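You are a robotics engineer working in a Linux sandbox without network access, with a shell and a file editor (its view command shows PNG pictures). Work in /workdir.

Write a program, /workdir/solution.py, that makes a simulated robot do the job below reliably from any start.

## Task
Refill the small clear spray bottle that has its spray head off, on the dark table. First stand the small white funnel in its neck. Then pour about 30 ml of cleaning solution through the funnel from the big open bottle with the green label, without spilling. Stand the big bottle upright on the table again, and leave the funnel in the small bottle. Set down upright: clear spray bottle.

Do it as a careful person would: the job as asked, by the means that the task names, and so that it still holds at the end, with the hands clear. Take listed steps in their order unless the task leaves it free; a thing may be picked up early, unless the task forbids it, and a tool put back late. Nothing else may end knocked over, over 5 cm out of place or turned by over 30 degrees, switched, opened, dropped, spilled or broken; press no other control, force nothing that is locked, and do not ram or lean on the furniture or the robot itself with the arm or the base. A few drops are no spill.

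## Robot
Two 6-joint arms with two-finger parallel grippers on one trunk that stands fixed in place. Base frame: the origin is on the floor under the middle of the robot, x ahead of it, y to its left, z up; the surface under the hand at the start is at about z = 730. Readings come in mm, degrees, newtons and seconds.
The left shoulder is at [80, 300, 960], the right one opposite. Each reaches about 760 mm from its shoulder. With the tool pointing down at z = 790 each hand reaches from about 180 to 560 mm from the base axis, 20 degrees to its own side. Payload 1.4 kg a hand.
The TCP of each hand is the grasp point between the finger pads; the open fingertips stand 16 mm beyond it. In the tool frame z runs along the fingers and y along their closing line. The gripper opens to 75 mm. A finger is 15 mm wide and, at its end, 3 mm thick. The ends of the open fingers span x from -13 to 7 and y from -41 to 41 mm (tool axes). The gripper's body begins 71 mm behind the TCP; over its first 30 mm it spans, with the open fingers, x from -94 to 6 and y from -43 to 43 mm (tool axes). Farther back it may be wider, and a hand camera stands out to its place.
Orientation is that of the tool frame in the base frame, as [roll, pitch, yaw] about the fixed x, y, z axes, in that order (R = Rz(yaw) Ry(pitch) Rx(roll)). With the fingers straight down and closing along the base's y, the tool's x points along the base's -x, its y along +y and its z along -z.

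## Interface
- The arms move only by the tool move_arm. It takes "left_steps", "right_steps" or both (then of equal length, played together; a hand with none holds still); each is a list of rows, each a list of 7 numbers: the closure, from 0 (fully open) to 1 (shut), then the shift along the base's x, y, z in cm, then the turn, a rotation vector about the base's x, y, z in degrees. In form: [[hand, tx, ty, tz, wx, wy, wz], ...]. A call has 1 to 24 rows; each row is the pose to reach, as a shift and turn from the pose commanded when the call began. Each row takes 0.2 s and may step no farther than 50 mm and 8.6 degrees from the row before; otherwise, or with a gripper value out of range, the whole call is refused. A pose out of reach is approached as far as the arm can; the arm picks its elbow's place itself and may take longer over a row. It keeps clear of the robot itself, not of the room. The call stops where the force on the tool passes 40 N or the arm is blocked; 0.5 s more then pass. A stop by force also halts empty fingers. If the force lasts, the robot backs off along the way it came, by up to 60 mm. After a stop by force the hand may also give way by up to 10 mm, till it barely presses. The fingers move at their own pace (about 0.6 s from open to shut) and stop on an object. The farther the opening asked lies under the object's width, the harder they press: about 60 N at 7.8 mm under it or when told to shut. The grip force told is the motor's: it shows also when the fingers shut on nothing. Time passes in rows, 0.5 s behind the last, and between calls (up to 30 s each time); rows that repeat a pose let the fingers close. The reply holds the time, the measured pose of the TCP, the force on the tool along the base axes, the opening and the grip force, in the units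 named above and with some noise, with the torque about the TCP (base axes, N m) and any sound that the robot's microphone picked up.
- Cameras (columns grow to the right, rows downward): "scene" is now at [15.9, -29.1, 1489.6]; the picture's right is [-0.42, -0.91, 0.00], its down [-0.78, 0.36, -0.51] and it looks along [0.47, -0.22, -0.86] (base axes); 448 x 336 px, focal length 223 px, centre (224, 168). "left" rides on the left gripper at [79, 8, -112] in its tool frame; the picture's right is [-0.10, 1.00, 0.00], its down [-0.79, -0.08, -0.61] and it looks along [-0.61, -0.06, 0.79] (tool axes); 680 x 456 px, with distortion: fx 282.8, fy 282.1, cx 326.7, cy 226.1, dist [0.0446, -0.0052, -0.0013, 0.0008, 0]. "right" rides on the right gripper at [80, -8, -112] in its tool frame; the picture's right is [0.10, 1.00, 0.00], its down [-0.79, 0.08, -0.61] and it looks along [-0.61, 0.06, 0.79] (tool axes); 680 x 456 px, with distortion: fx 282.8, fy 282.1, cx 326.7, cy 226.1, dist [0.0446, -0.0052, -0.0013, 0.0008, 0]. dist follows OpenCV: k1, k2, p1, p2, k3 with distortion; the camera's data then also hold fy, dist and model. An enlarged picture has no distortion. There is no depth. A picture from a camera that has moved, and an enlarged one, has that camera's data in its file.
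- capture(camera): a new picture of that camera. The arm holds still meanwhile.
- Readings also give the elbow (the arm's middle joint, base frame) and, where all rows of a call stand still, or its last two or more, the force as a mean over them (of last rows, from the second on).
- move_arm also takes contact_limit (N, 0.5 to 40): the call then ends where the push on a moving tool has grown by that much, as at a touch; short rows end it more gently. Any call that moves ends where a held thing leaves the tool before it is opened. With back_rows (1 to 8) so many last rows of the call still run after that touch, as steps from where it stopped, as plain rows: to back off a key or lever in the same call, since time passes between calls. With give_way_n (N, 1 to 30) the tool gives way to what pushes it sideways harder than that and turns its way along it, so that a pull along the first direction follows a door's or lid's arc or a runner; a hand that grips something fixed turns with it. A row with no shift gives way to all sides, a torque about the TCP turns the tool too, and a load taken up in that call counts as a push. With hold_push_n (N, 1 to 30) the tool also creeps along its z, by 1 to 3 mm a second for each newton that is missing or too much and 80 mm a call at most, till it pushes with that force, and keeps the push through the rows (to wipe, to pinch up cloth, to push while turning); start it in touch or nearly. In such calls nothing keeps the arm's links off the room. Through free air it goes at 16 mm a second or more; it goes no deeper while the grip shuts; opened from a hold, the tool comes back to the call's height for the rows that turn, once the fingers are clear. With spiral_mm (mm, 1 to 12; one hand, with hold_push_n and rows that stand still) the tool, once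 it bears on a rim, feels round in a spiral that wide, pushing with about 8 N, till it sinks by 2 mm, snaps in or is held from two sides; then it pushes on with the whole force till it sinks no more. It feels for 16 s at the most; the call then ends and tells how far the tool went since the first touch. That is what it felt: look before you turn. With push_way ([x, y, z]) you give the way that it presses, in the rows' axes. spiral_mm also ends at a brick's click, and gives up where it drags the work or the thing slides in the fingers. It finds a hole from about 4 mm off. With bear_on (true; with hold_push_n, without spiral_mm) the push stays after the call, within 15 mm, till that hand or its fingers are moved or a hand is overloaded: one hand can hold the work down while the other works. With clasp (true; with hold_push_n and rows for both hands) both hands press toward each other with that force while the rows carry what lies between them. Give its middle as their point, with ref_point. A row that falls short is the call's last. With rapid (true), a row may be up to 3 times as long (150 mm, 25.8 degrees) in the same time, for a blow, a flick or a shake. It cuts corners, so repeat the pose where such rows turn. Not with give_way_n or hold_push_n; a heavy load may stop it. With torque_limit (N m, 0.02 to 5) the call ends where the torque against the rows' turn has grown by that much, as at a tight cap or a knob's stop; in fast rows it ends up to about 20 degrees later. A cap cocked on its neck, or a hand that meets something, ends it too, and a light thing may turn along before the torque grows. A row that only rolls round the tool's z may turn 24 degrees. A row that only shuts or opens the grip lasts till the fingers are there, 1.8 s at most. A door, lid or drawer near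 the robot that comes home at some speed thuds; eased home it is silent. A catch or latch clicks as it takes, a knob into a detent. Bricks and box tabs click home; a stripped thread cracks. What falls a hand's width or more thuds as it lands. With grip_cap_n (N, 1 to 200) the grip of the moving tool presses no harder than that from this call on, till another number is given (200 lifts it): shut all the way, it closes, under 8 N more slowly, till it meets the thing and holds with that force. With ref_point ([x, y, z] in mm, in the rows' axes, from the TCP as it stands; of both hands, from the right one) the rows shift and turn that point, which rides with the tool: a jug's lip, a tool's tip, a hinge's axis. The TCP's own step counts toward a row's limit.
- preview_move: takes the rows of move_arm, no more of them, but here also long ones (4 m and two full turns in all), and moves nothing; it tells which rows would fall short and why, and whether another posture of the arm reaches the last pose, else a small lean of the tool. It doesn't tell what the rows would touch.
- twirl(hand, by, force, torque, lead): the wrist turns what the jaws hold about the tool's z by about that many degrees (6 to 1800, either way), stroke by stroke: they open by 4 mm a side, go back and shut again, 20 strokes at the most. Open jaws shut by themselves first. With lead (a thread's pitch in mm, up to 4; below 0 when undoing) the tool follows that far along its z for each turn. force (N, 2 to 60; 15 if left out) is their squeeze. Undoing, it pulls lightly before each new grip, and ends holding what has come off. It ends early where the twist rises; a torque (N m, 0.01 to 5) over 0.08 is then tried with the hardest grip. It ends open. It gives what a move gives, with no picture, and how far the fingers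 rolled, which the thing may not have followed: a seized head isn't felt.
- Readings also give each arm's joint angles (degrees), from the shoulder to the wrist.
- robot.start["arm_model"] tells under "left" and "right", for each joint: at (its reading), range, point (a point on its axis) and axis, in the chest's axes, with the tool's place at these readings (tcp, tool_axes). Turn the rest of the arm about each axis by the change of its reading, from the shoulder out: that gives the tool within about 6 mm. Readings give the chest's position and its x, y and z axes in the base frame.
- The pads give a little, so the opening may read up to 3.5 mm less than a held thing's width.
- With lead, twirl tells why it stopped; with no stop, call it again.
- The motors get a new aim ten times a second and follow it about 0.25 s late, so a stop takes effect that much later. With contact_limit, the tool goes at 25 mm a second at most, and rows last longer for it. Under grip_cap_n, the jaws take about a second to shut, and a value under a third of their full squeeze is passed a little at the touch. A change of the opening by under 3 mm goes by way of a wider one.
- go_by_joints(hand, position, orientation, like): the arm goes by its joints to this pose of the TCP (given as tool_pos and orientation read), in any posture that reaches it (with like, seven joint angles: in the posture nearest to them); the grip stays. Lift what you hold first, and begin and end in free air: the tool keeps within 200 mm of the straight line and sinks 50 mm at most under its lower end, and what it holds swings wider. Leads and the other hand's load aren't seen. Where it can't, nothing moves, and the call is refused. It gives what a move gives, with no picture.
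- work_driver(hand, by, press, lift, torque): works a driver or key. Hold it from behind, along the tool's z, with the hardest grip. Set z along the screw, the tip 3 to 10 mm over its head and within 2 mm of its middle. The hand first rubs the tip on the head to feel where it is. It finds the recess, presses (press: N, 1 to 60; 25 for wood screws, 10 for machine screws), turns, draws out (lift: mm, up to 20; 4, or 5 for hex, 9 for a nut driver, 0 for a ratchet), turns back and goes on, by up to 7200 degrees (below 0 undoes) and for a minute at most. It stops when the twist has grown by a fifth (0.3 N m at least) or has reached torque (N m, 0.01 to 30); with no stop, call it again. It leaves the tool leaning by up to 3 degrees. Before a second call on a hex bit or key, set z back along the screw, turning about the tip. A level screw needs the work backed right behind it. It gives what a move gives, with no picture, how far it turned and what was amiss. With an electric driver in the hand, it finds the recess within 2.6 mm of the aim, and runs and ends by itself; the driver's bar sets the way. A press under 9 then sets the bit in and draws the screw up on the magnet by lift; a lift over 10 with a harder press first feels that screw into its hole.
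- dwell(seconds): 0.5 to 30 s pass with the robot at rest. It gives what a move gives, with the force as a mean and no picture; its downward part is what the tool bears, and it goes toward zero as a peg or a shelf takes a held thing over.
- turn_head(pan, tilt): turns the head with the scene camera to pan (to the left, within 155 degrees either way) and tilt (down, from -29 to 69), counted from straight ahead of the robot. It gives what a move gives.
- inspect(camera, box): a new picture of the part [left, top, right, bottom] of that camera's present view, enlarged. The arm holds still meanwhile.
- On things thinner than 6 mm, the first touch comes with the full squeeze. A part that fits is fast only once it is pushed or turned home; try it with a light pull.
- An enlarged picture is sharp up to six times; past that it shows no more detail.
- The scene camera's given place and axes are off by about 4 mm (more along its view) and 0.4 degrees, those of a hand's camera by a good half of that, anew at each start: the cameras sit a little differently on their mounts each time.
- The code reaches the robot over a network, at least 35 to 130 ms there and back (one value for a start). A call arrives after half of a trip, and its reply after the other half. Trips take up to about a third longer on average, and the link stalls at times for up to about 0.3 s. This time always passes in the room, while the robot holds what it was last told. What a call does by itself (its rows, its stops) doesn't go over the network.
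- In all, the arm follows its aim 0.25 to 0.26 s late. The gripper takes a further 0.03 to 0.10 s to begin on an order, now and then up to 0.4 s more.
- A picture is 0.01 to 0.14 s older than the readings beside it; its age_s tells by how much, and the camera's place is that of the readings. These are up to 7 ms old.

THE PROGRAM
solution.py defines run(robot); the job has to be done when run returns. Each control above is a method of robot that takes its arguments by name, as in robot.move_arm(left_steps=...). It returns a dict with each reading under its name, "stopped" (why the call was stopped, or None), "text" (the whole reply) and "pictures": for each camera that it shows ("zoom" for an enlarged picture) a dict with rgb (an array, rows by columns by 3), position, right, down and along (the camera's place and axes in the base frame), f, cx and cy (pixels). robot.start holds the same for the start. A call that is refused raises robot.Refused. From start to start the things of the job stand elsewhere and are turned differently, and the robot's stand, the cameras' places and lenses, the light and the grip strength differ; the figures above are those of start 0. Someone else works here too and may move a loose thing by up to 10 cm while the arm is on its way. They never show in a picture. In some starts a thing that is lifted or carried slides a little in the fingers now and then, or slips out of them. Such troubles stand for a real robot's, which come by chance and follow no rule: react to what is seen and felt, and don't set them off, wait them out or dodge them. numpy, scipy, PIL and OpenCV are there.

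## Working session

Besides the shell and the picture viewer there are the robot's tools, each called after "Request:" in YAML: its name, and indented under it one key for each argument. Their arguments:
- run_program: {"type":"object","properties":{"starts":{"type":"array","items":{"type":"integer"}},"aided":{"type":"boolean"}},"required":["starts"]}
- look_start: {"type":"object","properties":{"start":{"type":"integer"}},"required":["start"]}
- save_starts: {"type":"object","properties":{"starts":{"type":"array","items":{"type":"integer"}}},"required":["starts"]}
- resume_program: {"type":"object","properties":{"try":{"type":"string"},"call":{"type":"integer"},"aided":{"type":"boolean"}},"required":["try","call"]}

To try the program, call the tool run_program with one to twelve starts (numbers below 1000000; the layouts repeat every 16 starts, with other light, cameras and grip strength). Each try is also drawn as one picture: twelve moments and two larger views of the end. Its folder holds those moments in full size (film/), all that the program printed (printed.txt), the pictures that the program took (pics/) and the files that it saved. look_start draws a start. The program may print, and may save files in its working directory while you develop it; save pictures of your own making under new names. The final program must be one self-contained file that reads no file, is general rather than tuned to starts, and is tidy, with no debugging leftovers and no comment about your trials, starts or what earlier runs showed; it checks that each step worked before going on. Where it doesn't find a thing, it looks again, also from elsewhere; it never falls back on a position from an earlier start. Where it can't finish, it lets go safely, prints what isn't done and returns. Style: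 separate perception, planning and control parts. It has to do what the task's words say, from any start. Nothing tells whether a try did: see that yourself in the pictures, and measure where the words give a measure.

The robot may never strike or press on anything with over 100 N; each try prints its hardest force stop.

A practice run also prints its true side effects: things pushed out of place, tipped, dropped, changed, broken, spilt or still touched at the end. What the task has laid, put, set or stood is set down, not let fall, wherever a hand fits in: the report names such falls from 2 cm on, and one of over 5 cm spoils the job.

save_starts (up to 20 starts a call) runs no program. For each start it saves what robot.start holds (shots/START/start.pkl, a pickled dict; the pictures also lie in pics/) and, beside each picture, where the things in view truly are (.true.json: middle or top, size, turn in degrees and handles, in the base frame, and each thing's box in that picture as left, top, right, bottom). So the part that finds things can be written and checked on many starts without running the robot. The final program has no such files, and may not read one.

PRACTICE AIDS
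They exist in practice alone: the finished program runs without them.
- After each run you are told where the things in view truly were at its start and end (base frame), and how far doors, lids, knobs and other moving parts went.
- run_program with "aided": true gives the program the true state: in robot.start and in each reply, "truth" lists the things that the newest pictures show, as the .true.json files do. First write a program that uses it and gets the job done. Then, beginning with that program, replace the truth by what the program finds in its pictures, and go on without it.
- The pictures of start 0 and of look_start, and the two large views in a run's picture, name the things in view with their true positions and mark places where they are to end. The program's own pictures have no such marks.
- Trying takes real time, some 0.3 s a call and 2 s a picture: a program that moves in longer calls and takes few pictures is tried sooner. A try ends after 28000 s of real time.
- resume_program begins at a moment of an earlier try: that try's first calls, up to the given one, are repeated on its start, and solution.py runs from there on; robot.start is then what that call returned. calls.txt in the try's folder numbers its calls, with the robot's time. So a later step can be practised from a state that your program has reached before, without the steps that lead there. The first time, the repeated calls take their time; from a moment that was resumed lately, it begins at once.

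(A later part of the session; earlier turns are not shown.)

Request:
run_program:
  starts: [97,105,107,111,99,102,98,108]
  aided: true

```text
start 97: the program ran to its end; ended at 228 s after 166 calls; force stops 0; side effects: none; picture: runs/035_start97/film.png
truly, at the start (base frame, mm): small white funnel middle [311.0, -199.0, 760.0], turned 94.0 degrees; white-topped spray bottle middle [403.0, -244.0, 777.0], turned -152.0 degrees; solution bottle middle [678.0, -285.0, 808.0], turned -49.0 degrees; dark table top [600.0, 192.0, 730.0], turned -180.0 degrees; pink spray button middle [497.0, -281.0, 837.0], slid to -0.0 (shut 0.0, open 5.0); white spray button middle [385.0, -331.0, 741.0], slid to -0.0 (shut 0.0, open 5.0); pink spray head middle [497.0, -281.0, 805.0], turned -140.0 degrees; white spray head middle [415.0, -320.0, 740.0], turned -71.0 degrees; purple spray button middle [554.0, -273.0, 837.0], slid to -0.0 (shut 0.0, open 5.0); pink-topped spray bottle middle [497.0, -281.0, 776.0], turned -140.0 degrees; dip tube of the white head middle [464.0, -306.0, 737.0], turned to 0.0 degrees (shut -32.0, open 32.0); purple spray head middle [554.0, -273.0, 805.0], turned -30.0 degrees; blue spray button middle [470.0, 550.0, 837.0], slid to -0.0 (shut 0.0, open 5.0); dip tube of the pink head middle [500.0, -279.0, 756.0], turned to -0.1 degrees (shut -32.0, open 32.0); blue spray head middle [470.0, 550.0, 805.0], turned 0.0 degrees; purple-topped spray bottle middle [554.0, -273.0, 776.0], turned -30.0 degrees
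truly, at the end (base frame, mm): small white funnel middle [403.0, -244.0, 828.0], turned 55.0 degrees; white-topped spray bottle middle [403.0, -244.0, 777.0], turned -151.0 degrees; solution bottle middle [684.0, -283.0, 808.0], turned -48.0 degrees; dark table top [600.0, 192.0, 730.0], turned -180.0 degrees; pink spray button middle [497.0, -281.0, 837.0], slid to -0.0 (shut 0.0, open 5.0); pink spray head middle [497.0, -281.0, 805.0], turned -140.0 degrees; white spray button middle [385.0, -331.0, 741.0], slid to -0.0 (shut 0.0, open 5.0); white spray head middle [415.0, -320.0, 740.0], turned -71.0 degrees; purple spray button middle [554.0, -273.0, 837.0], slid to -0.0 (shut 0.0, open 5.0); pink-topped spray bottle middle [497.0, -281.0, 776.0], turned -140.0 degrees; dip tube of the white head middle [464.0, -306.0, 737.0], turned to 0.0 degrees (shut -32.0, open 32.0); purple spray head middle [554.0, -273.0, 805.0], turned -30.0 degrees; dip tube of the pink head middle [500.0, -279.0, 756.0], turned to -0.1 degrees (shut -32.0, open 32.0); blue spray button middle [470.0, 550.0, 837.0], slid to -0.0 (shut 0.0, open 5.0); blue spray head middle [470.0, 550.0, 805.0], turned 0.0 degrees
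truly, parts that move: pink spray button slides from 0 (shut) to 5 (open) mm: -0 at the start, -0 to -0 on the way, -0 at the end; white spray button slides from 0 (shut) to 5 (open) mm: -0 at the start, -0 to -0 on the way, -0 at the end; purple spray button slides from 0 (shut) to 5 (open) mm: -0 at the start, -0 to -0 on the way, -0 at the end; dip tube of the white head turns from -32 (shut) to 32 (open) degrees: 0 at the start, 0 to 0 on the way, 0 at the end; blue spray button slides from 0 (shut) to 5 (open) mm: -0 at the start, -0 to -0 on the way, -0 at the end; dip tube of the pink head turns from -32 (shut) to 32 (open) degrees: -0.1 at the start, -0.1 to -0.1 on the way, -0.1 at the end; dip tube of the purple head turns from -32 (shut) to 32 (open) degrees: -0.1 at the start, -0.1 to -0.1 on the way, -0.1 at the end; flip lid of the solution bottle turns from 0 (shut) to 150 (open) degrees: -0 at the start, -0 to -0 on the way, -0 at the end
Done: the funnel stands in the spray bottle, which holds about 31 ml.
real 891 cpu 83

start 105: the program ran to its end; ended at 322 s after 228 calls; force stops 0; side effects: none; picture: runs/035_start105/film.png
truly, at the start (base frame, mm): small white funnel middle [203.0, -4.0, 760.0], turned 0.0 degrees; white-topped spray bottle middle [481.0, -194.0, 777.0], turned 99.0 degrees; solution bottle middle [693.0, -333.0, 808.0], turned 118.0 degrees; dark table top [600.0, 192.0, 730.0], turned 180.0 degrees; pink spray button middle [449.0, -281.0, 837.0], slid to -0.0 (shut 0.0, open 5.0); pink spray head middle [449.0, -281.0, 805.0], turned -140.0 degrees; purple spray button middle [506.0, -273.0, 837.0], slid to -0.0 (shut 0.0, open 5.0); white spray button middle [316.0, -287.0, 740.0],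 slid to -0.0 (shut 0.0, open 5.0); white spray head middle [344.0, -273.0, 740.0], turned 116.0 degrees; purple spray head middle [506.0, -273.0, 805.0], turned -30.0 degrees; pink-topped spray bottle middle [449.0, -281.0, 776.0], turned -140.0 degrees; dip tube of the white head middle [390.0, -251.0, 736.0], turned to 0.1 degrees (shut -32.0, open 32.0); dip tube of the pink head middle [452.0, -279.0, 756.0], turned to -0.1 degrees (shut -32.0, open 32.0); purple-topped spray bottle middle [506.0, -273.0, 776.0], turned -30.0 degrees; dip tube of the purple head middle [502.0, -275.0, 756.0], turned to -0.1 degrees (shut -32.0, open 32.0); blue spray button middle [470.0, 550.0, 837.0], slid to -0.0 (shut 0.0, open 5.0)
truly, at the end (base frame, mm): small white funnel middle [481.0, -194.0, 828.0], turned -122.0 degrees; white-topped spray bottle middle [481.0, -194.0, 777.0], turned 99.0 degrees; solution bottle middle [691.0, -333.0, 808.0], turned 112.0 degrees; dark table top [600.0, 192.0, 730.0], turned 180.0 degrees; pink spray button middle [449.0, -281.0, 837.0], slid to -0.0 (shut 0.0, open 5.0); pink spray head middle [449.0, -281.0, 805.0], turned -140.0 degrees; white spray button middle [316.0, -287.0, 740.0], slid to -0.0 (shut 0.0, open 5.0); white spray head middle [344.0, -273.0, 740.0], turned 116.0 degrees; purple spray button middle [506.0, -273.0, 837.0], slid to -0.0 (shut 0.0, open 5.0); dip tube of the white head middle [390.0, -251.0, 736.0], turned to 0.1 degrees (shut -32.0, open 32.0); purple spray head middle [506.0, -273.0, 805.0], turned -30.0 degrees; pink-topped spray bottle middle [449.0, -281.0, 776.0], turned -140.0 degrees; dip tube of the pink head middle [452.0, -279.0, 756.0], turned to -0.1 degrees (shut -32.0, open 32.0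); purple-topped spray bottle middle [506.0, -273.0, 776.0], turned -30.0 degrees; dip tube of the purple head middle [502.0, -275.0, 756.0], turned to -0.1 degrees (shut -32.0, open 32.0); blue spray button middle [470.0, 550.0, 837.0], slid to -0.0 (shut 0.0, open 5.0)
truly, parts that move: pink spray button slides from 0 (shut) to 5 (open) mm: -0 at the start, -0 to -0 on the way, -0 at the end; purple spray button slides from 0 (shut) to 5 (open) mm: -0 at the start, -0 to -0 on the way, -0 at the end; white spray button slides from 0 (shut) to 5 (open) mm: -0 at the start, -0 to -0 on the way, -0 at the end; dip tube of the white head turns from -32 (shut) to 32 (open) degrees: 0.1 at the start, 0.1 to 0.1 on the way, 0.1 at the end; dip tube of the pink head turns from -32 (shut) to 32 (open) degrees: -0.1 at the start, -0.1 to -0.1 on the way, -0.1 at the end; dip tube of the purple head turns from -32 (shut) to 32 (open) degrees: -0.1 at the start, -0.1 to -0.1 on the way, -0.1 at the end; blue spray button slides from 0 (shut) to 5 (open) mm: -0 at the start, -0 to -0 on the way, -0 at the end; flip lid of the solution bottle turns from 0 (shut) to 150 (open) degrees: -0 at the start, -0 to -0 on the way, -0 at the end
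Done: the funnel stands in the spray bottle, which holds about 30 ml.
real 1086 cpu 138

start 107: the program ran to its end; ended at 260 s after 214 calls; force stops 0; side effects: solution bottle is still touched; picture: runs/035_start107/film.png
truly, at the start (base frame, mm): small white funnel middle [588.0, 36.0, 760.0], turned -113.0 degrees; white-topped spray bottle middle [564.0, -82.0, 777.0], turned -1.0 degrees; solution bottle middle [753.0, -231.0, 808.0], turned 94.0 degrees; dark table top [600.0, 242.0, 730.0], turned 180.0 degrees; blue spray button middle [470.0, 600.0, 837.0], slid to -0.0 (shut 0.0, open 5.0); blue spray head middle [470.0, 600.0, 805.0], turned 0.0 degrees; white spray button middle [522.0, -310.0, 740.0], slid to -0.0 (shut 0.0, open 5.0); pink spray button middle [625.0, -231.0, 837.0], slid to -0.0 (shut 0.0, open 5.0); white spray head middle [552.0, -302.0, 740.0], turned 104.0 degrees; pink spray head middle [625.0, -231.0, 805.0], turned -140.0 degrees; blue-topped spray bottle middle [470.0, 600.0, 776.0], turned 0.0 degrees; pink-topped spray bottle middle [625.0, -231.0, 776.0], turned -140.0 degrees
truly, at the end (base frame, mm): small white funnel middle [564.0, -82.0, 828.0], turned -105.0 degrees; white-topped spray bottle middle [564.0, -82.0, 777.0], turned -1.0 degrees; solution bottle middle [714.0, -221.0, 929.0], turned 84.0 degrees; dark table top [600.0, 242.0, 730.0], turned 180.0 degrees; purple spray button middle [682.0, -223.0, 837.0], slid to -0.0 (shut 0.0, open 5.0); purple spray head middle [682.0, -223.0, 805.0], turned -30.0 degrees; pink spray button middle [625.0, -231.0, 837.0], slid to -0.0 (shut 0.0, open 5.0); pink spray head middle [625.0, -231.0, 805.0], turned -140.0 degrees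; purple-topped spray bottle middle [682.0, -223.0, 776.0], turned -30.0 degrees; dip tube of the purple head middle [678.0, -225.0, 756.0], turned to -0.1 degrees (shut -32.0, open 32.0); pink-topped spray bottle middle [625.0, -231.0, 776.0], turned -140.0 degrees; dip tube of the pink head middle [628.0, -230.0, 756.0], turned to -0.1 degrees (shut -32.0, open 32.0); dip tube of the white head middle [601.0, -286.0, 741.0], turned to -0.1 degrees (shut -32.0, open 32.0); white spray head middle [552.0, -302.0, 740.0], turned 104.0 degrees; white spray button middle [522.0, -310.0, 740.0], slid to -0.0 (shut 0.0, open 5.0)
truly, parts that move: blue spray button slides from 0 (shut) to 5 (open) mm: -0 at the start, -0 to -0 on the way, -0 at the end; white spray button slides from 0 (shut) to 5 (open) mm: -0 at the start, -0 to -0 on the way, -0 at the end; pink spray button slides from 0 (shut) to 5 (open) mm: -0 at the start, -0 to -0 on the way, -0 at the end; flip lid of the solution bottle turns from 0 (shut) to 150 (open) degrees: -0 at the start, -0 to -0 on the way, -0 at the end; purple spray button slides from 0 (shut) to 5 (open) mm: -0 at the start, -0 to -0 on the way, -0 at the end; dip tube of the pink head turns from -32 (shut) to 32 (open) degrees: -0.1 at the start, -0.1 to -0.1 on the way, -0.1 at the end; dip tube of the purple head turns from -32 (shut) to 32 (open) degrees: -0.1 at the start, -0.1 to -0.1 on the way, -0.1 at the end; dip tube of the white head turns from -32 (shut) to 32 (open) degrees: -0.1 at the start, -0.1 to -0.1 on the way, -0.1 at the end
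Trouble: the right arm can't reach [ 763. -236.  878.].
Trouble: the right arm can't reach [ 764. -236.  878.].
Trouble: the right arm can't reach [ 764. -236.  877.].
Trouble: the right arm can't reach [ 764. -236.  878.].
Trouble: the right arm can't reach [ 763. -236.  877.].
Trouble: the right arm can't reach [ 763. -236.  877.].
Trouble: the right arm can't reach [ 763. -236.  877.].
Trouble: the right arm can't reach [ 764. -236.  878.].
Trouble: the right arm can't reach [ 764. -236.  878.].
Trouble: the right arm can't reach [ 764. -236.  878.].
Trouble: the right arm can't reach [ 764. -236.  877.].
Trouble: the right arm can't reach [ 764. -236.  878.].
Trouble: the right arm can't reach [ 764. -236.  878.].
Trouble: the right arm can't reach [ 763. -235.  877.].
Trouble: the right arm can't reach [ 763. -236.  877.].
Trouble: the right arm can't reach [ 764. -236.  878.].
Not done: the solution bottle isn't seen standing free on the table.
real 994 cpu 76

start 111: the program ran to its end; ended at 290 s after 205 calls; force stops 0; side effects: none; picture: runs/035_start111/film.png
truly, at the start (base frame, mm): small white funnel middle [373.0, -209.0, 760.0], turned 146.0 degrees; white-topped spray bottle middle [409.0, -364.0, 777.0], turned 30.0 degrees; solution bottle middle [740.0, -258.0, 808.0], turned 37.0 degrees; dark table top [650.0, 192.0, 730.0], turned -180.0 degrees; dip tube of the white head middle [313.0, -395.0, 737.0], turned to 0.3 degrees (shut -32.0, open 32.0); white spray head middle [352.0, -362.0, 740.0], turned 132.0 degrees; white spray button middle [375.0, -341.0, 740.0], slid to -0.0 (shut 0.0, open 5.0); blue spray button middle [520.0, 550.0, 837.0], slid to -0.0 (shut 0.0, open 5.0); pink spray button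 middle [583.0, -333.0, 837.0], slid to -0.0 (shut 0.0, open 5.0); blue spray head middle [520.0, 550.0, 805.0], turned 0.0 degrees; pink spray head middle [583.0, -333.0, 805.0], turned -140.0 degrees; blue-topped spray bottle middle [520.0, 550.0, 776.0], turned 0.0 degrees; pink-topped spray bottle middle [583.0, -333.0, 776.0], turned -140.0 degrees; purple spray button middle [639.0, -324.0, 837.0], slid to -0.0 (shut 0.0, open 5.0); dip tube of the pink head middle [586.0, -331.0, 756.0], turned to -0.1 degrees (shut -32.0, open 32.0); purple spray head middle [639.0, -324.0, 805.0], turned -30.0 degrees
truly, at the end (base frame, mm): small white funnel middle [409.0, -364.0, 828.0], turned 124.0 degrees; white-topped spray bottle middle [409.0, -364.0, 777.0], turned 30.0 degrees; solution bottle middle [743.0, -259.0, 808.0], turned 38.0 degrees; dark table top [650.0, 192.0, 730.0], turned -180.0 degrees; dip tube of the white head middle [313.0, -395.0, 737.0], turned to 0.3 degrees (shut -32.0, open 32.0); white spray head middle [352.0, -362.0, 740.0], turned 132.0 degrees; white spray button middle [375.0, -341.0, 740.0], slid to -0.0 (shut 0.0, open 5.0); pink spray button middle [583.0, -333.0, 837.0], slid to -0.0 (shut 0.0, open 5.0)
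truly, parts that move: dip tube of the white head turns from -32 (shut) to 32 (open) degrees: 0.3 at the start, 0.3 to 0.3 on the way, 0.3 at the end; white spray button slides from 0 (shut) to 5 (open) mm: -0 at the start, -0 to -0 on the way, -0 at the end; blue spray button slides from 0 (shut) to 5 (open) mm: -0 at the start, -0 to -0 on the way, -0 at the end; pink spray button slides from 0 (shut) to 5 (open) mm: -0 at the start, -0 to -0 on the way, -0 at the end; purple spray button slides from 0 (shut) to 5 (open) mm: -0 at the start, -0 to -0 on the way, -0 at the end; dip tube of the pink head turns from -32 (shut) to 32 (open) degrees: -0.1 at the start, -0.1 to -0.1 on the way, -0.1 at the end; dip tube of the purple head turns from -32 (shut) to 32 (open) degrees: -0.1 at the start, -0.1 to -0.1 on the way, -0.1 at the end; flip lid of the solution bottle turns from 0 (shut) to 150 (open) degrees: -0 at the start, -0 to -0 on the way, -0 at the end
Trouble: the solution bottle isn't where it was.
Done: the funnel stands in the spray bottle, which holds about 34 ml.
real 950 cpu 106

start 99: the program ran to its end; ended at 218 s after 174 calls; force stops 0; side effects: none; picture: runs/035_start99/film.png
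truly, at the start (base frame, mm): small white funnel middle [362.0, 208.0, 760.0], turned 26.0 degrees; white-topped spray bottle middle [451.0, 3.0, 777.0], turned 51.0 degrees; solution bottle middle [476.0, 317.0, 808.0], turned 151.0 degrees; dark table top [253.0, 595.0, 730.0], turned -135.0 degrees; pink spray button middle [450.0, 124.0, 837.0], slid to -0.0 (shut 0.0, open 5.0); pink spray head middle [450.0, 124.0, 805.0], turned -95.0 degrees; purple spray button middle [485.0, 170.0, 837.0], slid to -0.0 (shut 0.0, open 5.0); purple spray head middle [485.0, 170.0, 805.0], turned 15.0 degrees; white spray button middle [366.0, 41.0, 740.0], slid to -0.0 (shut 0.0, open 5.0); pink-topped spray bottle middle [450.0, 124.0, 776.0], turned -95.0 degrees; white spray head middle [378.0, 70.0, 740.0], turned -22.0 degrees; dip tube of the white head middle [399.0, 117.0, 737.0], turned to 0.3 degrees (shut -32.0, open 32.0); dip tube of the pink head middle [451.0, 127.0, 756.0], turned to -0.1 degrees (shut -32.0, open 32.0); purple-topped spray bottle middle [485.0, 170.0, 776.0], turned 15.0 degrees; dip tube of the purple head middle [483.0, 166.0, 756.0], turned to -0.1 degrees (shut -32.0, open 32.0)
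truly, at the end (base frame, mm): small white funnel middle [451.0, 3.0, 828.0], turned 12.0 degrees; white-topped spray bottle middle [451.0, 3.0, 777.0], turned 51.0 degrees; solution bottle middle [478.0, 318.0, 808.0], turned 150.0 degrees; dark table top [253.0, 595.0, 730.0], turned -135.0 degrees; pink spray button middle [450.0, 124.0, 837.0], slid to -0.0 (shut 0.0, open 5.0); purple spray button middle [485.0, 170.0, 837.0], slid to -0.0 (shut 0.0, open 5.0); pink spray head middle [450.0, 124.0, 805.0], turned -95.0 degrees; purple spray head middle [485.0, 170.0, 805.0], turned 15.0 degrees; pink-topped spray bottle middle [450.0, 124.0, 776.0], turned -95.0 degrees; purple-topped spray bottle middle [485.0, 170.0, 776.0], turned 15.0 degrees; dip tube of the white head middle [399.0, 117.0, 737.0], turned to 0.3 degrees (shut -32.0, open 32.0); dip tube of the pink head middle [451.0, 127.0, 756.0], turned to -0.1 degrees (shut -32.0, open 32.0); dip tube of the purple head middle [483.0, 166.0, 756.0], turned to -0.1 degrees (shut -32.0, open 32.0); white spray head middle [378.0, 70.0, 740.0], turned -22.0 degrees
truly, parts that move: pink spray button slides from 0 (shut) to 5 (open) mm: -0 at the start, -0 to -0 on the way, -0 at the end; purple spray button slides from 0 (shut) to 5 (open) mm: -0 at the start, -0 to -0 on the way, -0 at the end; white spray button slides from 0 (shut) to 5 (open) mm: -0 at the start, -0 to -0 on the way, -0 at the end; dip tube of the white head turns from -32 (shut) to 32 (open) degrees: 0.3 at the start, 0.3 to 0.3 on the way, 0.3 at the end; dip tube of the pink head turns from -32 (shut) to 32 (open) degrees: -0.1 at the start, -0.1 to -0.1 on the way, -0.1 at the end; dip tube of the purple head turns from -32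 (shut) to 32 (open) degrees: -0.1 at the start, -0.1 to -0.1 on the way, -0.1 at the end; flip lid of the solution bottle turns from 0 (shut) to 150 (open) degrees: -0 at the start, -0 to -0 on the way, -0 at the end
Done: the funnel stands in the spray bottle, which holds about 31 ml.
real 878 cpu 67

start 102: the program ran to its end; ended at 248 s after 183 calls; force stops 0; side effects: none; picture: runs/035_start102/film.png
truly, at the start (base frame, mm): small white funnel middle [288.0, -67.0, 760.0], turned -94.0 degrees; white-topped spray bottle middle [242.0, -213.0, 777.0], turned -39.0 degrees; solution bottle middle [680.0, -210.0, 808.0], turned -148.0 degrees; dark table top [600.0, 292.0, 730.0], turned -180.0 degrees; pink spray button middle [423.0, -181.0, 837.0], slid to -0.0 (shut 0.0, open 5.0); pink spray head middle [423.0, -181.0, 805.0], turned -140.0 degrees; purple spray button middle [480.0, -173.0, 837.0], slid to -0.0 (shut 0.0, open 5.0); purple spray head middle [480.0, -173.0, 805.0], turned -30.0 degrees; pink-topped spray bottle middle [423.0, -181.0, 776.0], turned -140.0 degrees; dip tube of the pink head middle [426.0, -179.0, 756.0], turned to -0.1 degrees (shut -32.0, open 32.0); purple-topped spray bottle middle [480.0, -173.0, 776.0], turned -30.0 degrees; dip tube of the purple head middle [476.0, -174.0, 756.0], turned to -0.1 degrees (shut -32.0, open 32.0); blue-topped spray bottle middle [470.0, 650.0, 776.0], turned 0.0 degrees; folded duster middle [698.0, 485.0, 741.0]; dip tube of the green head middle [579.0, 666.0, 756.0], turned to -0.1 degrees (shut -32.0, open 32.0); green-topped spray bottle middle [580.0, 670.0, 777.0], turned -120.0 degrees
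truly, at the end (base frame, mm): small white funnel middle [242.0, -213.0, 828.0], turned -36.0 degrees; white-topped spray bottle middle [242.0, -213.0, 777.0], turned -39.0 degrees; solution bottle middle [682.0, -208.0, 808.0], turned -148.0 degrees; dark table top [600.0, 292.0, 730.0], turned -180.0 degrees; pink spray button middle [423.0, -181.0, 837.0], slid to -0.0 (shut 0.0, open 5.0); pink spray head middle [423.0, -181.0, 805.0], turned -140.0 degrees; purple spray button middle [480.0, -173.0, 837.0], slid to -0.0 (shut 0.0, open 5.0); purple spray head middle [480.0, -173.0, 805.0], turned -30.0 degrees; pink-topped spray bottle middle [423.0, -181.0, 776.0], turned -140.0 degrees; dip tube of the pink head middle [426.0, -179.0, 756.0], turned to -0.1 degrees (shut -32.0, open 32.0); purple-topped spray bottle middle [480.0, -173.0, 776.0], turned -30.0 degrees; dip tube of the purple head middle [476.0, -174.0, 756.0], turned to -0.1 degrees (shut -32.0, open 32.0)
truly, parts that move: pink spray button slides from 0 (shut) to 5 (open) mm: -0 at the start, -0 to -0 on the way, -0 at the end; purple spray button slides from 0 (shut) to 5 (open) mm: -0 at the start, -0 to -0 on the way, -0 at the end; dip tube of the pink head turns from -32 (shut) to 32 (open) degrees: -0.1 at the start, -0.1 to -0.1 on the way, -0.1 at the end; dip tube of the purple head turns from -32 (shut) to 32 (open) degrees: -0.1 at the start, -0.1 to -0.1 on the way, -0.1 at the end; dip tube of the green head turns from -32 (shut) to 32 (open) degrees: -0.1 at the start, -0.1 to -0.1 on the way, -0.1 at the end; white spray button slides from 0 (shut) to 5 (open) mm: -0 at the start, -0 to -0 on the way, -0 at the end; dip tube of the white head turns from -32 (shut) to 32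 (open) degrees: 0.3 at the start, 0.3 to 0.3 on the way, 0.3 at the end; flip lid of the solution bottle turns from 0 (shut) to 150 (open) degrees: -0 at the start, -0 to -0 on the way, -0 at the end
Done: the funnel stands in the spray bottle, which holds about 29 ml.
real 958 cpu 84

start 98: the program ran to its end; ended at 283 s after 196 calls; force stops 0; side effects: none; picture: runs/035_start98/film.png
truly, at the start (base frame, mm): small white funnel middle [274.0, 26.0, 760.0], turned -159.0 degrees; white-topped spray bottle middle [422.0, -76.0, 777.0], turned -60.0 degrees; solution bottle middle [780.0, -278.0, 808.0], turned -113.0 degrees; dark table top [600.0, 242.0, 730.0], turned 180.0 degrees; white spray button middle [427.0, -219.0, 740.0], slid to -0.0 (shut 0.0, open 5.0); pink spray button middle [533.0, -151.0, 837.0], slid to -0.0 (shut 0.0, open 5.0); white spray head middle [457.0, -208.0, 740.0], turned 111.0 degrees; pink spray head middle [533.0, -151.0, 805.0], turned -140.0 degrees; dip tube of the white head middle [504.0, -188.0, 736.0], turned to 0.4 degrees (shut -32.0, open 32.0); pink-topped spray bottle middle [533.0, -151.0, 776.0], turned -140.0 degrees; purple spray button middle [589.0, -142.0, 837.0], slid to -0.0 (shut 0.0, open 5.0); blue spray button middle [470.0, 600.0, 837.0], slid to -0.0 (shut 0.0, open 5.0); dip tube of the pink head middle [536.0, -149.0, 756.0], turned to -0.1 degrees (shut -32.0, open 32.0); purple spray head middle [589.0, -142.0, 805.0], turned -30.0 degrees; blue spray head middle [470.0, 600.0, 805.0], turned 0.0 degrees; purple-topped spray bottle middle [589.0, -142.0, 776.0], turned -30.0 degrees
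truly, at the end (base frame, mm): small white funnel middle [422.0, -76.0, 828.0], turned 172.0 degrees; white-topped spray bottle middle [422.0, -76.0, 777.0], turned -60.0 degrees; solution bottle middle [771.0, -282.0, 808.0], turned -116.0 degrees; dark table top [600.0, 242.0, 730.0], turned 180.0 degrees; white spray button middle [427.0, -219.0, 740.0], slid to -0.0 (shut 0.0, open 5.0); white spray head middle [457.0, -208.0, 740.0], turned 111.0 degrees; pink spray button middle [533.0, -151.0, 837.0], slid to -0.0 (shut 0.0, open 5.0); pink spray head middle [533.0, -151.0, 805.0], turned -140.0 degrees
truly, parts that move: white spray button slides from 0 (shut) to 5 (open) mm: -0 at the start, -0 to -0 on the way, -0 at the end; pink spray button slides from 0 (shut) to 5 (open) mm: -0 at the start, -0 to -0 on the way, -0 at the end; dip tube of the white head turns from -32 (shut) to 32 (open) degrees: 0.4 at the start, 0.4 to 0.4 on the way, 0.4 at the end; purple spray button slides from 0 (shut) to 5 (open) mm: -0 at the start, -0 to -0 on the way, -0 at the end; blue spray button slides from 0 (shut) to 5 (open) mm: -0 at the start, -0 to -0 on the way, -0 at the end; dip tube of the pink head turns from -32 (shut) to 32 (open) degrees: -0.1 at the start, -0.1 to -0.1 on the way, -0.1 at the end; dip tube of the purple head turns from -32 (shut) to 32 (open) degrees: -0.1 at the start, -0.1 to -0.1 on the way, -0.1 at the end; flip lid of the solution bottle turns from 0 (shut) to 150 (open) degrees: -0 at the start, -0 to -0 on the way, -0 at the end
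Trouble: the solution bottle isn't where it was.
Done: the funnel stands in the spray bottle, which holds about 28 ml.
real 976 cpu 101

start 108: the program ran to its end; ended at 219 s after 187 calls; force stops 0; side effects: none; picture: runs/035_start108/film.png
truly, at the start (base frame, mm): small white funnel middle [358.0, 188.0, 760.0], turned 158.0 degrees; white-topped spray bottle middle [483.0, 66.0, 777.0], turned -79.0 degrees; solution bottle middle [528.0, 299.0, 808.0], turned -23.0 degrees; dark table top [253.0, 595.0, 730.0], turned -135.0 degrees; purple spray button middle [508.0, 192.0, 837.0], slid to -0.0 (shut 0.0, open 5.0); pink spray head middle [473.0, 146.0, 805.0], turned -95.0 degrees; purple spray head middle [508.0, 192.0, 805.0], turned 15.0 degrees; white spray button middle [383.0, 48.0, 740.0], slid to -0.0 (shut 0.0, open 5.0); white spray head middle [393.0, 78.0, 740.0], turned 161.0 degrees; pink-topped spray bottle middle [473.0, 146.0, 776.0], turned -95.0 degrees; dip tube of the white head middle [410.0, 126.0, 736.0], turned to 0.1 degrees (shut -32.0, open 32.0); purple-topped spray bottle middle [508.0, 192.0, 776.0], turned 15.0 degrees; dip tube of the pink head middle [474.0, 150.0, 756.0], turned to -0.1 degrees (shut -32.0, open 32.0); dip tube of the purple head middle [506.0, 189.0, 756.0], turned to -0.1 degrees (shut -32.0, open 32.0)
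truly, at the end (base frame, mm): small white funnel middle [483.0, 66.0, 828.0], turned 161.0 degrees; white-topped spray bottle middle [483.0, 66.0, 777.0], turned -79.0 degrees; solution bottle middle [528.0, 299.0, 808.0], turned -16.0 degrees; dark table top [253.0, 595.0, 730.0], turned -135.0 degrees; pink spray button middle [473.0, 146.0, 837.0], slid to -0.0 (shut 0.0, open 5.0); purple spray button middle [508.0, 192.0, 837.0], slid to -0.0 (shut 0.0, open 5.0); pink spray head middle [473.0, 146.0, 805.0], turned -95.0 degrees; purple spray head middle [508.0, 192.0, 805.0], turned 15.0 degrees; pink-topped spray bottle middle [473.0, 146.0, 776.0], turned -95.0 degrees; dip tube of the white head middle [410.0, 126.0, 736.0], turned to 0.1 degrees (shut -32.0, open 32.0); purple-topped spray bottle middle [508.0, 192.0, 776.0], turned 15.0 degrees; dip tube of the pink head middle [474.0, 150.0, 756.0], turned to -0.1 degrees (shut -32.0, open 32.0)
truly, parts that move: purple spray button slides from 0 (shut) to 5 (open) mm: -0 at the start, -0 to -0 on the way, -0 at the end; white spray button slides from 0 (shut) to 5 (open) mm: -0 at the start, -0 to -0 on the way, -0 at the end; dip tube of the white head turns from -32 (shut) to 32 (open) degrees: 0.1 at the start, 0.1 to 0.1 on the way, 0.1 at the end; dip tube of the pink head turns from -32 (shut) to 32 (open) degrees: -0.1 at the start, -0.1 to -0.1 on the way, -0.1 at the end; dip tube of the purple head turns from -32 (shut) to 32 (open) degrees: -0.1 at the start, -0.1 to -0.1 on the way, -0.1 at the end; pink spray button slides from 0 (shut) to 5 (open) mm: -0 at the start, -0 to -0 on the way, -0 at the end; flip lid of the solution bottle turns from 0 (shut) to 150 (open) degrees: -0 at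 the start, -0 to -0 on the way, -0 at the end
Done: the funnel stands in the spray bottle, which holds about 27 ml.
real 931 cpu 63
```

```bash
cd /workdir; cat dev/lg.sh; dev/lg.sh 035_start107 | tail -75
```

```text
#!/bin/bash
# lg.sh folder : short log (no insertion/pour detail)
grep -v " held \| tip \| level \| travel \|calibrate" /workdir/runs/$1/log.txt | sed 's/np.float64//g; s/, pad=([^)]*)//g; s/ bottle//g; s/ f[0-9]* v/ v/' | cut -c1-${2:-170}
echo "tips: $(grep -c ' tip ' /workdir/runs/$1/log.txt) levels: $(grep ' level ' /workdir/runs/$1/log.txt | awk '{printf "%s/%s ",$6,$NF}')"
  6.2 #13 v2 survey [('solution', [758.0, -238.0]), ('spray', [567.0, -87.0]), ('funnel', [591.0, 31.0]), ('capped', [629.0, -238.0]), ('capped', [686.0, -230.0])]
  6.2 #13 v2 plan ['right', '23 Grip(yaw=(30), pitch=48, height=57.0)', '28 30']
 32.5 #17 v4 sight right funnel [589.5  44.4 737.7] [-0.9 -0.9] s1.00 m0.95 F[588, 36, 760] t0
 34.9 #19 v5 sight right funnel [589.2  43.6 737.3] [-0.9 -0.9] s1.00 m0.93 F[588, 36, 760] t0
 36.7 #21 v6 sight right funnel [590.   40.6 737.2] [-0.7 -0.8] s1.00 m0.89 F[588, 36, 760] t0
 38.4 #23 v7 sight right funnel [589.9  40.2 737.4] [-1.  -0.9] s1.00 m0.93 F[588, 36, 760] t0
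 39.7 #25 v8 sight right funnel [589.6  40.1 737.2] [-1.1 -1. ] s1.00 m0.93 F[588, 36, 760] t0
 50.2 #29 v9    go err [-0.6 -1.5 -8.8] [-0.3  0.6  0. ]
 52.0 #30 v9    go err [-2.  -1.4 -7.8] [-0.6  0.9 -0.1]
 91.6 #71 v24 survey [('solution', [758.0, -238.0]), ('spray with the funnel', [566.0, -87.0]), ('capped', [629.0, -238.0]), ('capped', [686.0, -230.0])]
 91.6 #71 v24 plan ['right', '1 Grip(yaw=(-20), pitch=25, height=100)', '9 Pour(yaw=(-60), skew=-45)', '23 (array([ 123. ,   31.5, 1014.1]),)']
116.9 #73 v25 sight left spray with the funnel [569.5 -55.2 707.3] [ 2.4 -1.1] s1.00 m0.89 (rigid 0.17 cone 0.89 body 0.87) S[564, -82, 777] t0
122.4 #75 v26 sight right solution [ 756.1 -225.9  735.9] [-0.4 -0.4] s0.74 m0.75 B[753, -231, 808] t0
126.0 #77 v27 sight right solution [ 750.2 -231.8  737.3] [ 2.2 -0.6] s0.49 m0.55 B[753, -231, 808] t0
128.0 #79 v28 sight right solution [ 748.6 -230.8  736.2] [ 2.8 -1.1] s0.48 m0.54 B[753, -231, 808] t0
130.2 #81 v29 sight right solution [ 754.5 -232.2  738.4] [ 1.  -0.8] s0.48 m0.50 B[753, -231, 808] t0
132.4 #83 v30 sight right solution [ 758.1 -232.7  739. ] [-0.8 -0.6] s0.32 m0.65 B[753, -231, 808] t0
138.1 #87 v31    go err [ -3.8   0.6 -19.1] [-0.1  1.5  0.2]
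140.3 #88 v31    go err [-0.5 -1.6 -8.6] [-0.   0.7 -0.1]
159.6 #103 v39 rim [565.8 -82.6 864.4] [-1.7 -1. ] F[564, -82, 828] t1 centre-rim [-41.   74.3  31.2]
159.6 #104 v40 sight left spray with the funnel [569.6 -55.1 706.3] [ 2.6 -1. ] s1.00 m0.85 (rigid 0.77 cone 0.66 body 0.85) S[564, -82, 777] t0
Trouble: the right arm can't reach [ 763. -236.  878.].
Trouble: the right arm can't reach [ 764. -236.  878.].
Trouble: the right arm can't reach [ 764. -236.  877.].
Trouble: the right arm can't reach [ 764. -236.  878.].
Trouble: the right arm can't reach [ 763. -236.  877.].
Trouble: the right arm can't reach [ 763. -236.  877.].
Trouble: the right arm can't reach [ 763. -236.  877.].
Trouble: the right arm can't reach [ 764. -236.  878.].
Trouble: the right arm can't reach [ 764. -236.  878.].
Trouble: the right arm can't reach [ 764. -236.  878.].
Trouble: the right arm can't reach [ 764. -236.  877.].
Trouble: the right arm can't reach [ 764. -236.  878.].
Trouble: the right arm can't reach [ 764. -236.  878.].
Trouble: the right arm can't reach [ 763. -235.  877.].
Trouble: the right arm can't reach [ 763. -236.  877.].
Trouble: the right arm can't reach [ 764. -236.  878.].
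Not done: the solution isn't seen standing free on the table.
tips: 13 levels: 0.0/t71 0.0/t72 0.0/t73 0.0/t74 0.0/t75 0.0/t76 0.0/t77 0.0/t77 0.0/t79 0.0/t79 8.5/t81 12.75/t81 18.25/t82 25.0/t83 30.0/t83 35.75/t74 
```

```bash
cd /workdir; cat src/d_kin.py
```

```text
# ======================================================================================
# Planning
# ======================================================================================

JOINTS = [0, 1, 3, 4, 5, 6]
FULL_OPENING = 75.0
LITTER_HEIGHT = 28.0
ROOMY = 28.0  # clearance beyond which more is no better
LEAST_SLACK = 7.0  # an arm that is stretched farther swings and overshoots
BEAM = (np.array([-75.0, -415.0, 820.0]), np.array([157.0, 415.0, 892.0]))
MAST = np.array([[-35.0, 0.0, z, 45.0] for z in range(900, 1500, 60)])

# A finger from its tip to its root: z, lowest x and thickness in the tool frame.
FINGER = np.array([[16, -7, 3], [4, -14, 5], [-10, -28, 8], [-24, -44, 13], [-40, -66, 19], [-54, -97, 24], [-70, -97, 24]], float)
FINGER_EDGE = 6.0


def hand_balls(opening):
    """Balls (x, y, z, radius) that cover the hand in the tool frame, the fingers first."""
    balls = []
    for z, low, thickness in (FINGER[1:] + FINGER[:-1]) / 2:
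        radius = max(thickness / 2, 4) + 1.5
        for x in np.linspace(low + radius, FINGER_EDGE - radius, int((FINGER_EDGE - low) / radius / 1.8) + 1):
            balls += [(x, side * (opening + thickness) / 2, z, radius) for side in (-1, 1)]
    balls += [(x, y, -82, 16) for x in (-83, -58, -33, -8) for y in (-30, 0, 30)]
    balls += [(-44, 0, -112, 31), (-44, 0, -140, 31), (-44, 0, -165, 36), (86, 0, -120, 26)]
    balls += [(x, 0, -120, 12) for x in (0, 20, 40, 60)]
    return np.array(balls, float)


def finger_hulls(opening):
    """Convex pieces of the fingers and of the gripper's front, in the tool frame."""
    hulls = [np.array([[x, y, z] for x in (-97, 6) for y in (-62, 62) for z in (-66, -92)], float)]
    for side in (-1, 1):
        for pair in zip(FINGER, FINGER[1:]):
            hulls.append(np.array([[x, side * (opening / 2 + y), z]
                                   for z, low, thickness in pair for x in (low, FINGER_EDGE) for y in (0, thickness)]))
    return hulls


def thing_balls(shape, place):
    """Balls that cover a round thing."""
    balls = []
    for part, _ in shape.parts:
        low, high = part[0, 1], part[-1, 1]
        for height in np.linspace(low + 4, high - 4, int((high - low) / 18) + 2):
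            radius = np.interp(height, part[:, 1], part[:, 0])
            ring = shape.surface(place, [(radius - 5, height)], 8) if radius > 11 else [place.at(height)]
            balls += [(*point, 6 if radius > 11 else radius) for point in ring]
    return np.array(balls)


class Arm:
    """Kinematics of one arm; every method takes many postures at once."""

    def __init__(self, start, side):
        self.side, model = side, start["arm_model"][side]
        chest = Pose(np.array(start["chest position"], float), np.array(start["chest axes"], float).T)
        self.zero = np.array(model["at"], float)[JOINTS]
        self.limits = np.array(model["range"], float)[JOINTS]
        self.pivots = chest.out(model["point"])[JOINTS]
        self.axes = unit(np.array(model["axis"], float)[JOINTS] @ chest.R.T)
        self.tool = Pose(chest.out(model["tcp"]), Rotation.from_matrix(chest.R @ np.array(model["tool_axes"]).T).as_matrix())
        self.base = self.pivots[0]

    def chain(self, joints):
        """The tool's origins and axes, and each joint's pivot and axis."""
        joints = np.atleast_2d(joints)
        R, shift = np.tile(np.eye(3), (len(joints), 1, 1)), np.zeros((len(joints), 3))
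        pivots, axes = [], []
        for pivot, axis, angle in zip(self.pivots, self.axes, (joints - self.zero).T):
            pivots.append(R @ pivot + shift)
            axes.append(R @ axis)
            R = R @ turn(angle[:, None] * axis)
            shift = pivots[-1] - R @ pivot
        return R @ self.tool.p + shift, R @ self.tool.R, np.stack(pivots, 1), np.stack(axes, 1)

    def poses(self, joints):
        return [Pose(p, R) for p, R in zip(*self.chain(joints)[:2])]

    def solve(self, poses, seed=None):
        """Joint angles for poses, and whether each pose is reached."""
        want_p, want_R = np.array([pose.p for pose in poses]), np.array([pose.R for pose in poses])
        joints = np.tile([0.0, 20.0, 100.0, 20.0, 90.0, 0.0] if seed is None else seed, (len(poses), 1))
        if seed is None:
            way = want_p + want_R @ [-44, 0, -165] - self.base
            joints[:, 0] = np.degrees(np.arctan2(way[:, 1], way[:, 0])) * self.axes[0, 2]
        miss = np.full(len(poses), np.inf)
        for _ in range(30):
            busy = miss > 0.01
            if not busy.any():
                break
            p, R, pivots, axes = self.chain(joints[busy])
            error = np.c_[want_p[busy] - p, 200 * np.radians(turn_vector(want_R[busy] @ R.transpose(0, 2, 1)))]
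            miss[busy] = np.linalg.norm(error, axis=1)
            slopes = np.concatenate([np.cross(axes, p[:, None] - pivots), 200 * axes], 2)
            step = np.degrees(np.linalg.solve(slopes @ slopes.transpose(0, 2, 1) + 25 * np.eye(6), slopes @ error[..., None])[..., 0])
            step /= np.maximum(np.abs(step).max(1, keepdims=True) / 25, 1)
            joints[busy] = np.clip(joints[busy] + step, *self.limits.T)
        return joints, miss < 0.5

    def slack(self, joints):
        """How much farther the wrist could go before the elbow is straight."""
        shoulder, elbow, wrist = self.chain(joints)[2][:, 1:4].transpose(1, 0, 2)
        return np.linalg.norm([elbow - shoulder, wrist - elbow], axis=-1).sum(0) - np.linalg.norm(wrist - shoulder, axis=-1)

    def leeway(self, joints):
        """The room, in mm of the hand's way, before a joint's limit, a straight wrist or a straight elbow."""
        limits = self.limits + [[0, 0], [0, 0], [22, 0], [0, 0], [15, -15], [0, 0]]
        return np.minimum(2.5 * np.minimum(joints - limits[:, 0], limits[:, 1] - joints).min(-1), self.slack(joints) - LEAST_SLACK)

    def within_reach(self, pose, seed):
        """A pose, drawn a little toward the shoulder if it would stretch the arm too far."""
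        poses = [pose.shifted(distance * unit(self.pivots[1] - pose.p)) for distance in range(30)]
        joints, reached = self.solve(poses, seed)
        return poses[np.argmax(reached & (self.slack(joints) > LEAST_SLACK))]

    def balls(self, joints, tool_balls):
        """Centres and radii of balls that cover the hand, what it holds and the arm's links."""
        p, R, pivots, axes = self.chain(joints)
        wrist = p + R @ [-44, 0, -165]
        outward = unit(np.cross(axes[:, 3], pivots[:, 3] - wrist))
        outward *= np.sign(np.sum(outward * (pivots[:, 4] - wrist), 1))[:, None]
        links = [wrist + 35 * outward, wrist + 65 * outward]
        links += [pivots[:, 3] + part * (pivots[:, 2] - pivots[:, 3]) for part in np.linspace(0, 1, 6)]
        links += [pivots[:, 2] + part * (pivots[:, 1] - pivots[:, 2]) for part in (0.2, 0.4, 0.6)]
        centres = np.concatenate([p[:, None] + tool_balls[:, :3] @ R.transpose(0, 2, 1), np.stack(links, 1)], 1)
        return centres, np.r_[tool_balls[:, 3], 38, 38, 40, 38, 38, 38, 42, 48, 42, 36, 36]

    def body(self, joints, tool_balls):
        """The balls (x, y, z, radius) of all the postures together, without the small ones."""
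        centres, radii = self.balls(joints, tool_balls[(tool_balls[:, 3] > 10) | (tool_balls[:, 2] > 0)])
        return np.c_[centres.reshape(-1, 3), np.tile(radii, len(centres))]

    def gap_to_upper_arm(self, joints, points):
        pivots = self.chain(joints)[2]
        shoulder, bone = pivots[:, None, 1], pivots[:, None, 2] - pivots[:, None, 1]
        part = np.clip(np.sum((points - shoulder) * bone, -1) / np.sum(bone ** 2, -1), 0, 1)
        return np.minimum(np.linalg.norm(points - shoulder - part[..., None] * bone, axis=-1) - 40,
                          np.linalg.norm(points - self.base, axis=-1) - 65)


def room_border(table, robot_balls):
    """Where walls can't be: over the table, a little round it, and where the robot already is."""
    ring = circle(0, UP, 1, 12)[:, :2]
    beam = [(x, y) for x in (BEAM[0][0], BEAM[1][0]) for y in (BEAM[0][1], BEAM[1][1])]
    robot = robot_balls[:, None, :2] + (robot_balls[:, None, 3:] + 40) * ring
    return closed_hull(np.vstack([(table[:, None] + 70 * ring).reshape(-1, 2), beam, robot.reshape(-1, 2)]))


def gap_to_cylinder(side, over):
    return np.hypot(np.maximum(side, 0), np.maximum(over, 0)) + np.minimum(np.maximum(side, over), 0)


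def gap_to_things(things, points):
    gap = np.full(points.shape[:-1], 999.0)
    for shape, place in things:
        side = np.linalg.norm(points[..., :2] - place.at(shape.height / 2)[:2], axis=-1) - (0 if place.upright else 13)
        for radius, height in (profile.max(0) for profile, _ in shape.parts):
            gap = np.minimum(gap, gap_to_cylinder(side - radius, points[..., 2] - place.foot[2] - height))
    return gap


def gap_to_balls(balls, points):
    squares = np.sum(points ** 2, -1)[..., None] - 2 * points @ balls[:, :3].T + np.sum(balls[:, :3] ** 2, 1)
    return (np.sqrt(np.maximum(squares, 0)) - balls[:, 3]).min(-1)


@dataclass
class Space:
    """One arm, the balls that ride on its tool, and all that it has to keep clear of.

    The held thing may meet the table and the thing named as target.
    Shunned poses are those in which something has gone wrong; courses with less than the least gap don't count.
    """
    arm: Arm
    scene: Scene
    room: np.ndarray
    other_arm: np.ndarray
    hand: np.ndarray
    held: np.ndarray = None
    target: Shape = None
    shunned: tuple = ()
    least_gap: float = 6.0

    def gap_to_surroundings(self, scene, points):
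        gap = np.linalg.norm(np.maximum(np.maximum(BEAM[0] - points, points - BEAM[1]), 0), axis=-1)
        gap = np.minimum(gap, np.minimum(depth_inside(self.room, points[..., :2]), gap_to_things(scene.things, points)))
        gap = np.minimum(gap, gap_to_balls(np.vstack([MAST, self.other_arm + [0, 0, 0, 16]]), points))
        low = points[..., 2] < TABLE_Z + 110
        if low.any() and len(scene.litter):
            side = cKDTree(scene.litter).query(points[low][:, :2])[0] - 8
            gap[low] = np.minimum(gap[low], gap_to_cylinder(side, points[low][:, 2] - TABLE_Z - LITTER_HEIGHT))
        return gap

    def gap(self, joints):
        """The least clearance in each posture."""
        held = np.zeros((0, 4)) if self.held is None else self.held
        centres, radii = self.arm.balls(joints, np.vstack([held, self.hand]))
        load, links = centres[:, :len(held)], centres[:, len(held):]
        gaps = np.c_[self.gap_to_surroundings(self.scene.without(self.target), load),
                     np.minimum(self.gap_to_surroundings(self.scene, links), links[..., 2] - TABLE_Z)]
        riders = len(held) + len(self.hand)
        gaps[:, :riders] = np.minimum(gaps[:, :riders], self.arm.gap_to_upper_arm(joints, centres[:, :riders]))
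        return (gaps - radii).min(1)

    def rate(self, courses):
        """For each course of poses its least clearance, or less where a joint is near its end; and the postures."""
        if not courses:
            return [], []
        joints, reached = self.arm.solve([pose for course in courses for pose in course])
        room = np.where(reached, self.arm.leeway(joints), 0).reshape(len(courses), -1).min(1)
        room, joints = np.where(room > 0, room, -np.inf), joints.reshape(len(courses), -1, 6)
        for index in np.flatnonzero(room > 0):
            room[index] = min(room[index], self.gap(joints[index]).min())
            if any(pose.near(other, 60, 20) for other in self.shunned for pose in courses[index]):
                room[index] = min(room[index], np.clip(room[index], 15, ROOMY) - 8)
        return room, joints


def straight(arm, poses, seed=None, step=15.0):
    """Joint angles along straight lines through poses, or None where the arm can't follow them."""
    dense = [poses[0]]
    for first, second in zip(poses, poses[1:]):
        length = max(np.linalg.norm(second.p - first.p), 3 * np.linalg.norm(turn_vector(second.R @ first.R.T)))
        dense += [first.toward(second, part) for part in np.linspace(0, 1, int(length / step) + 2)[1:]]
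    joints, reached = arm.solve(dense, seed)
    return joints if reached.all() and np.abs(np.diff(joints, axis=0)).max() < 25 else None


def joint_line(first, second):
    return np.linspace(first, second, int(np.abs(second - first).max() / 2.5) + 2)
```

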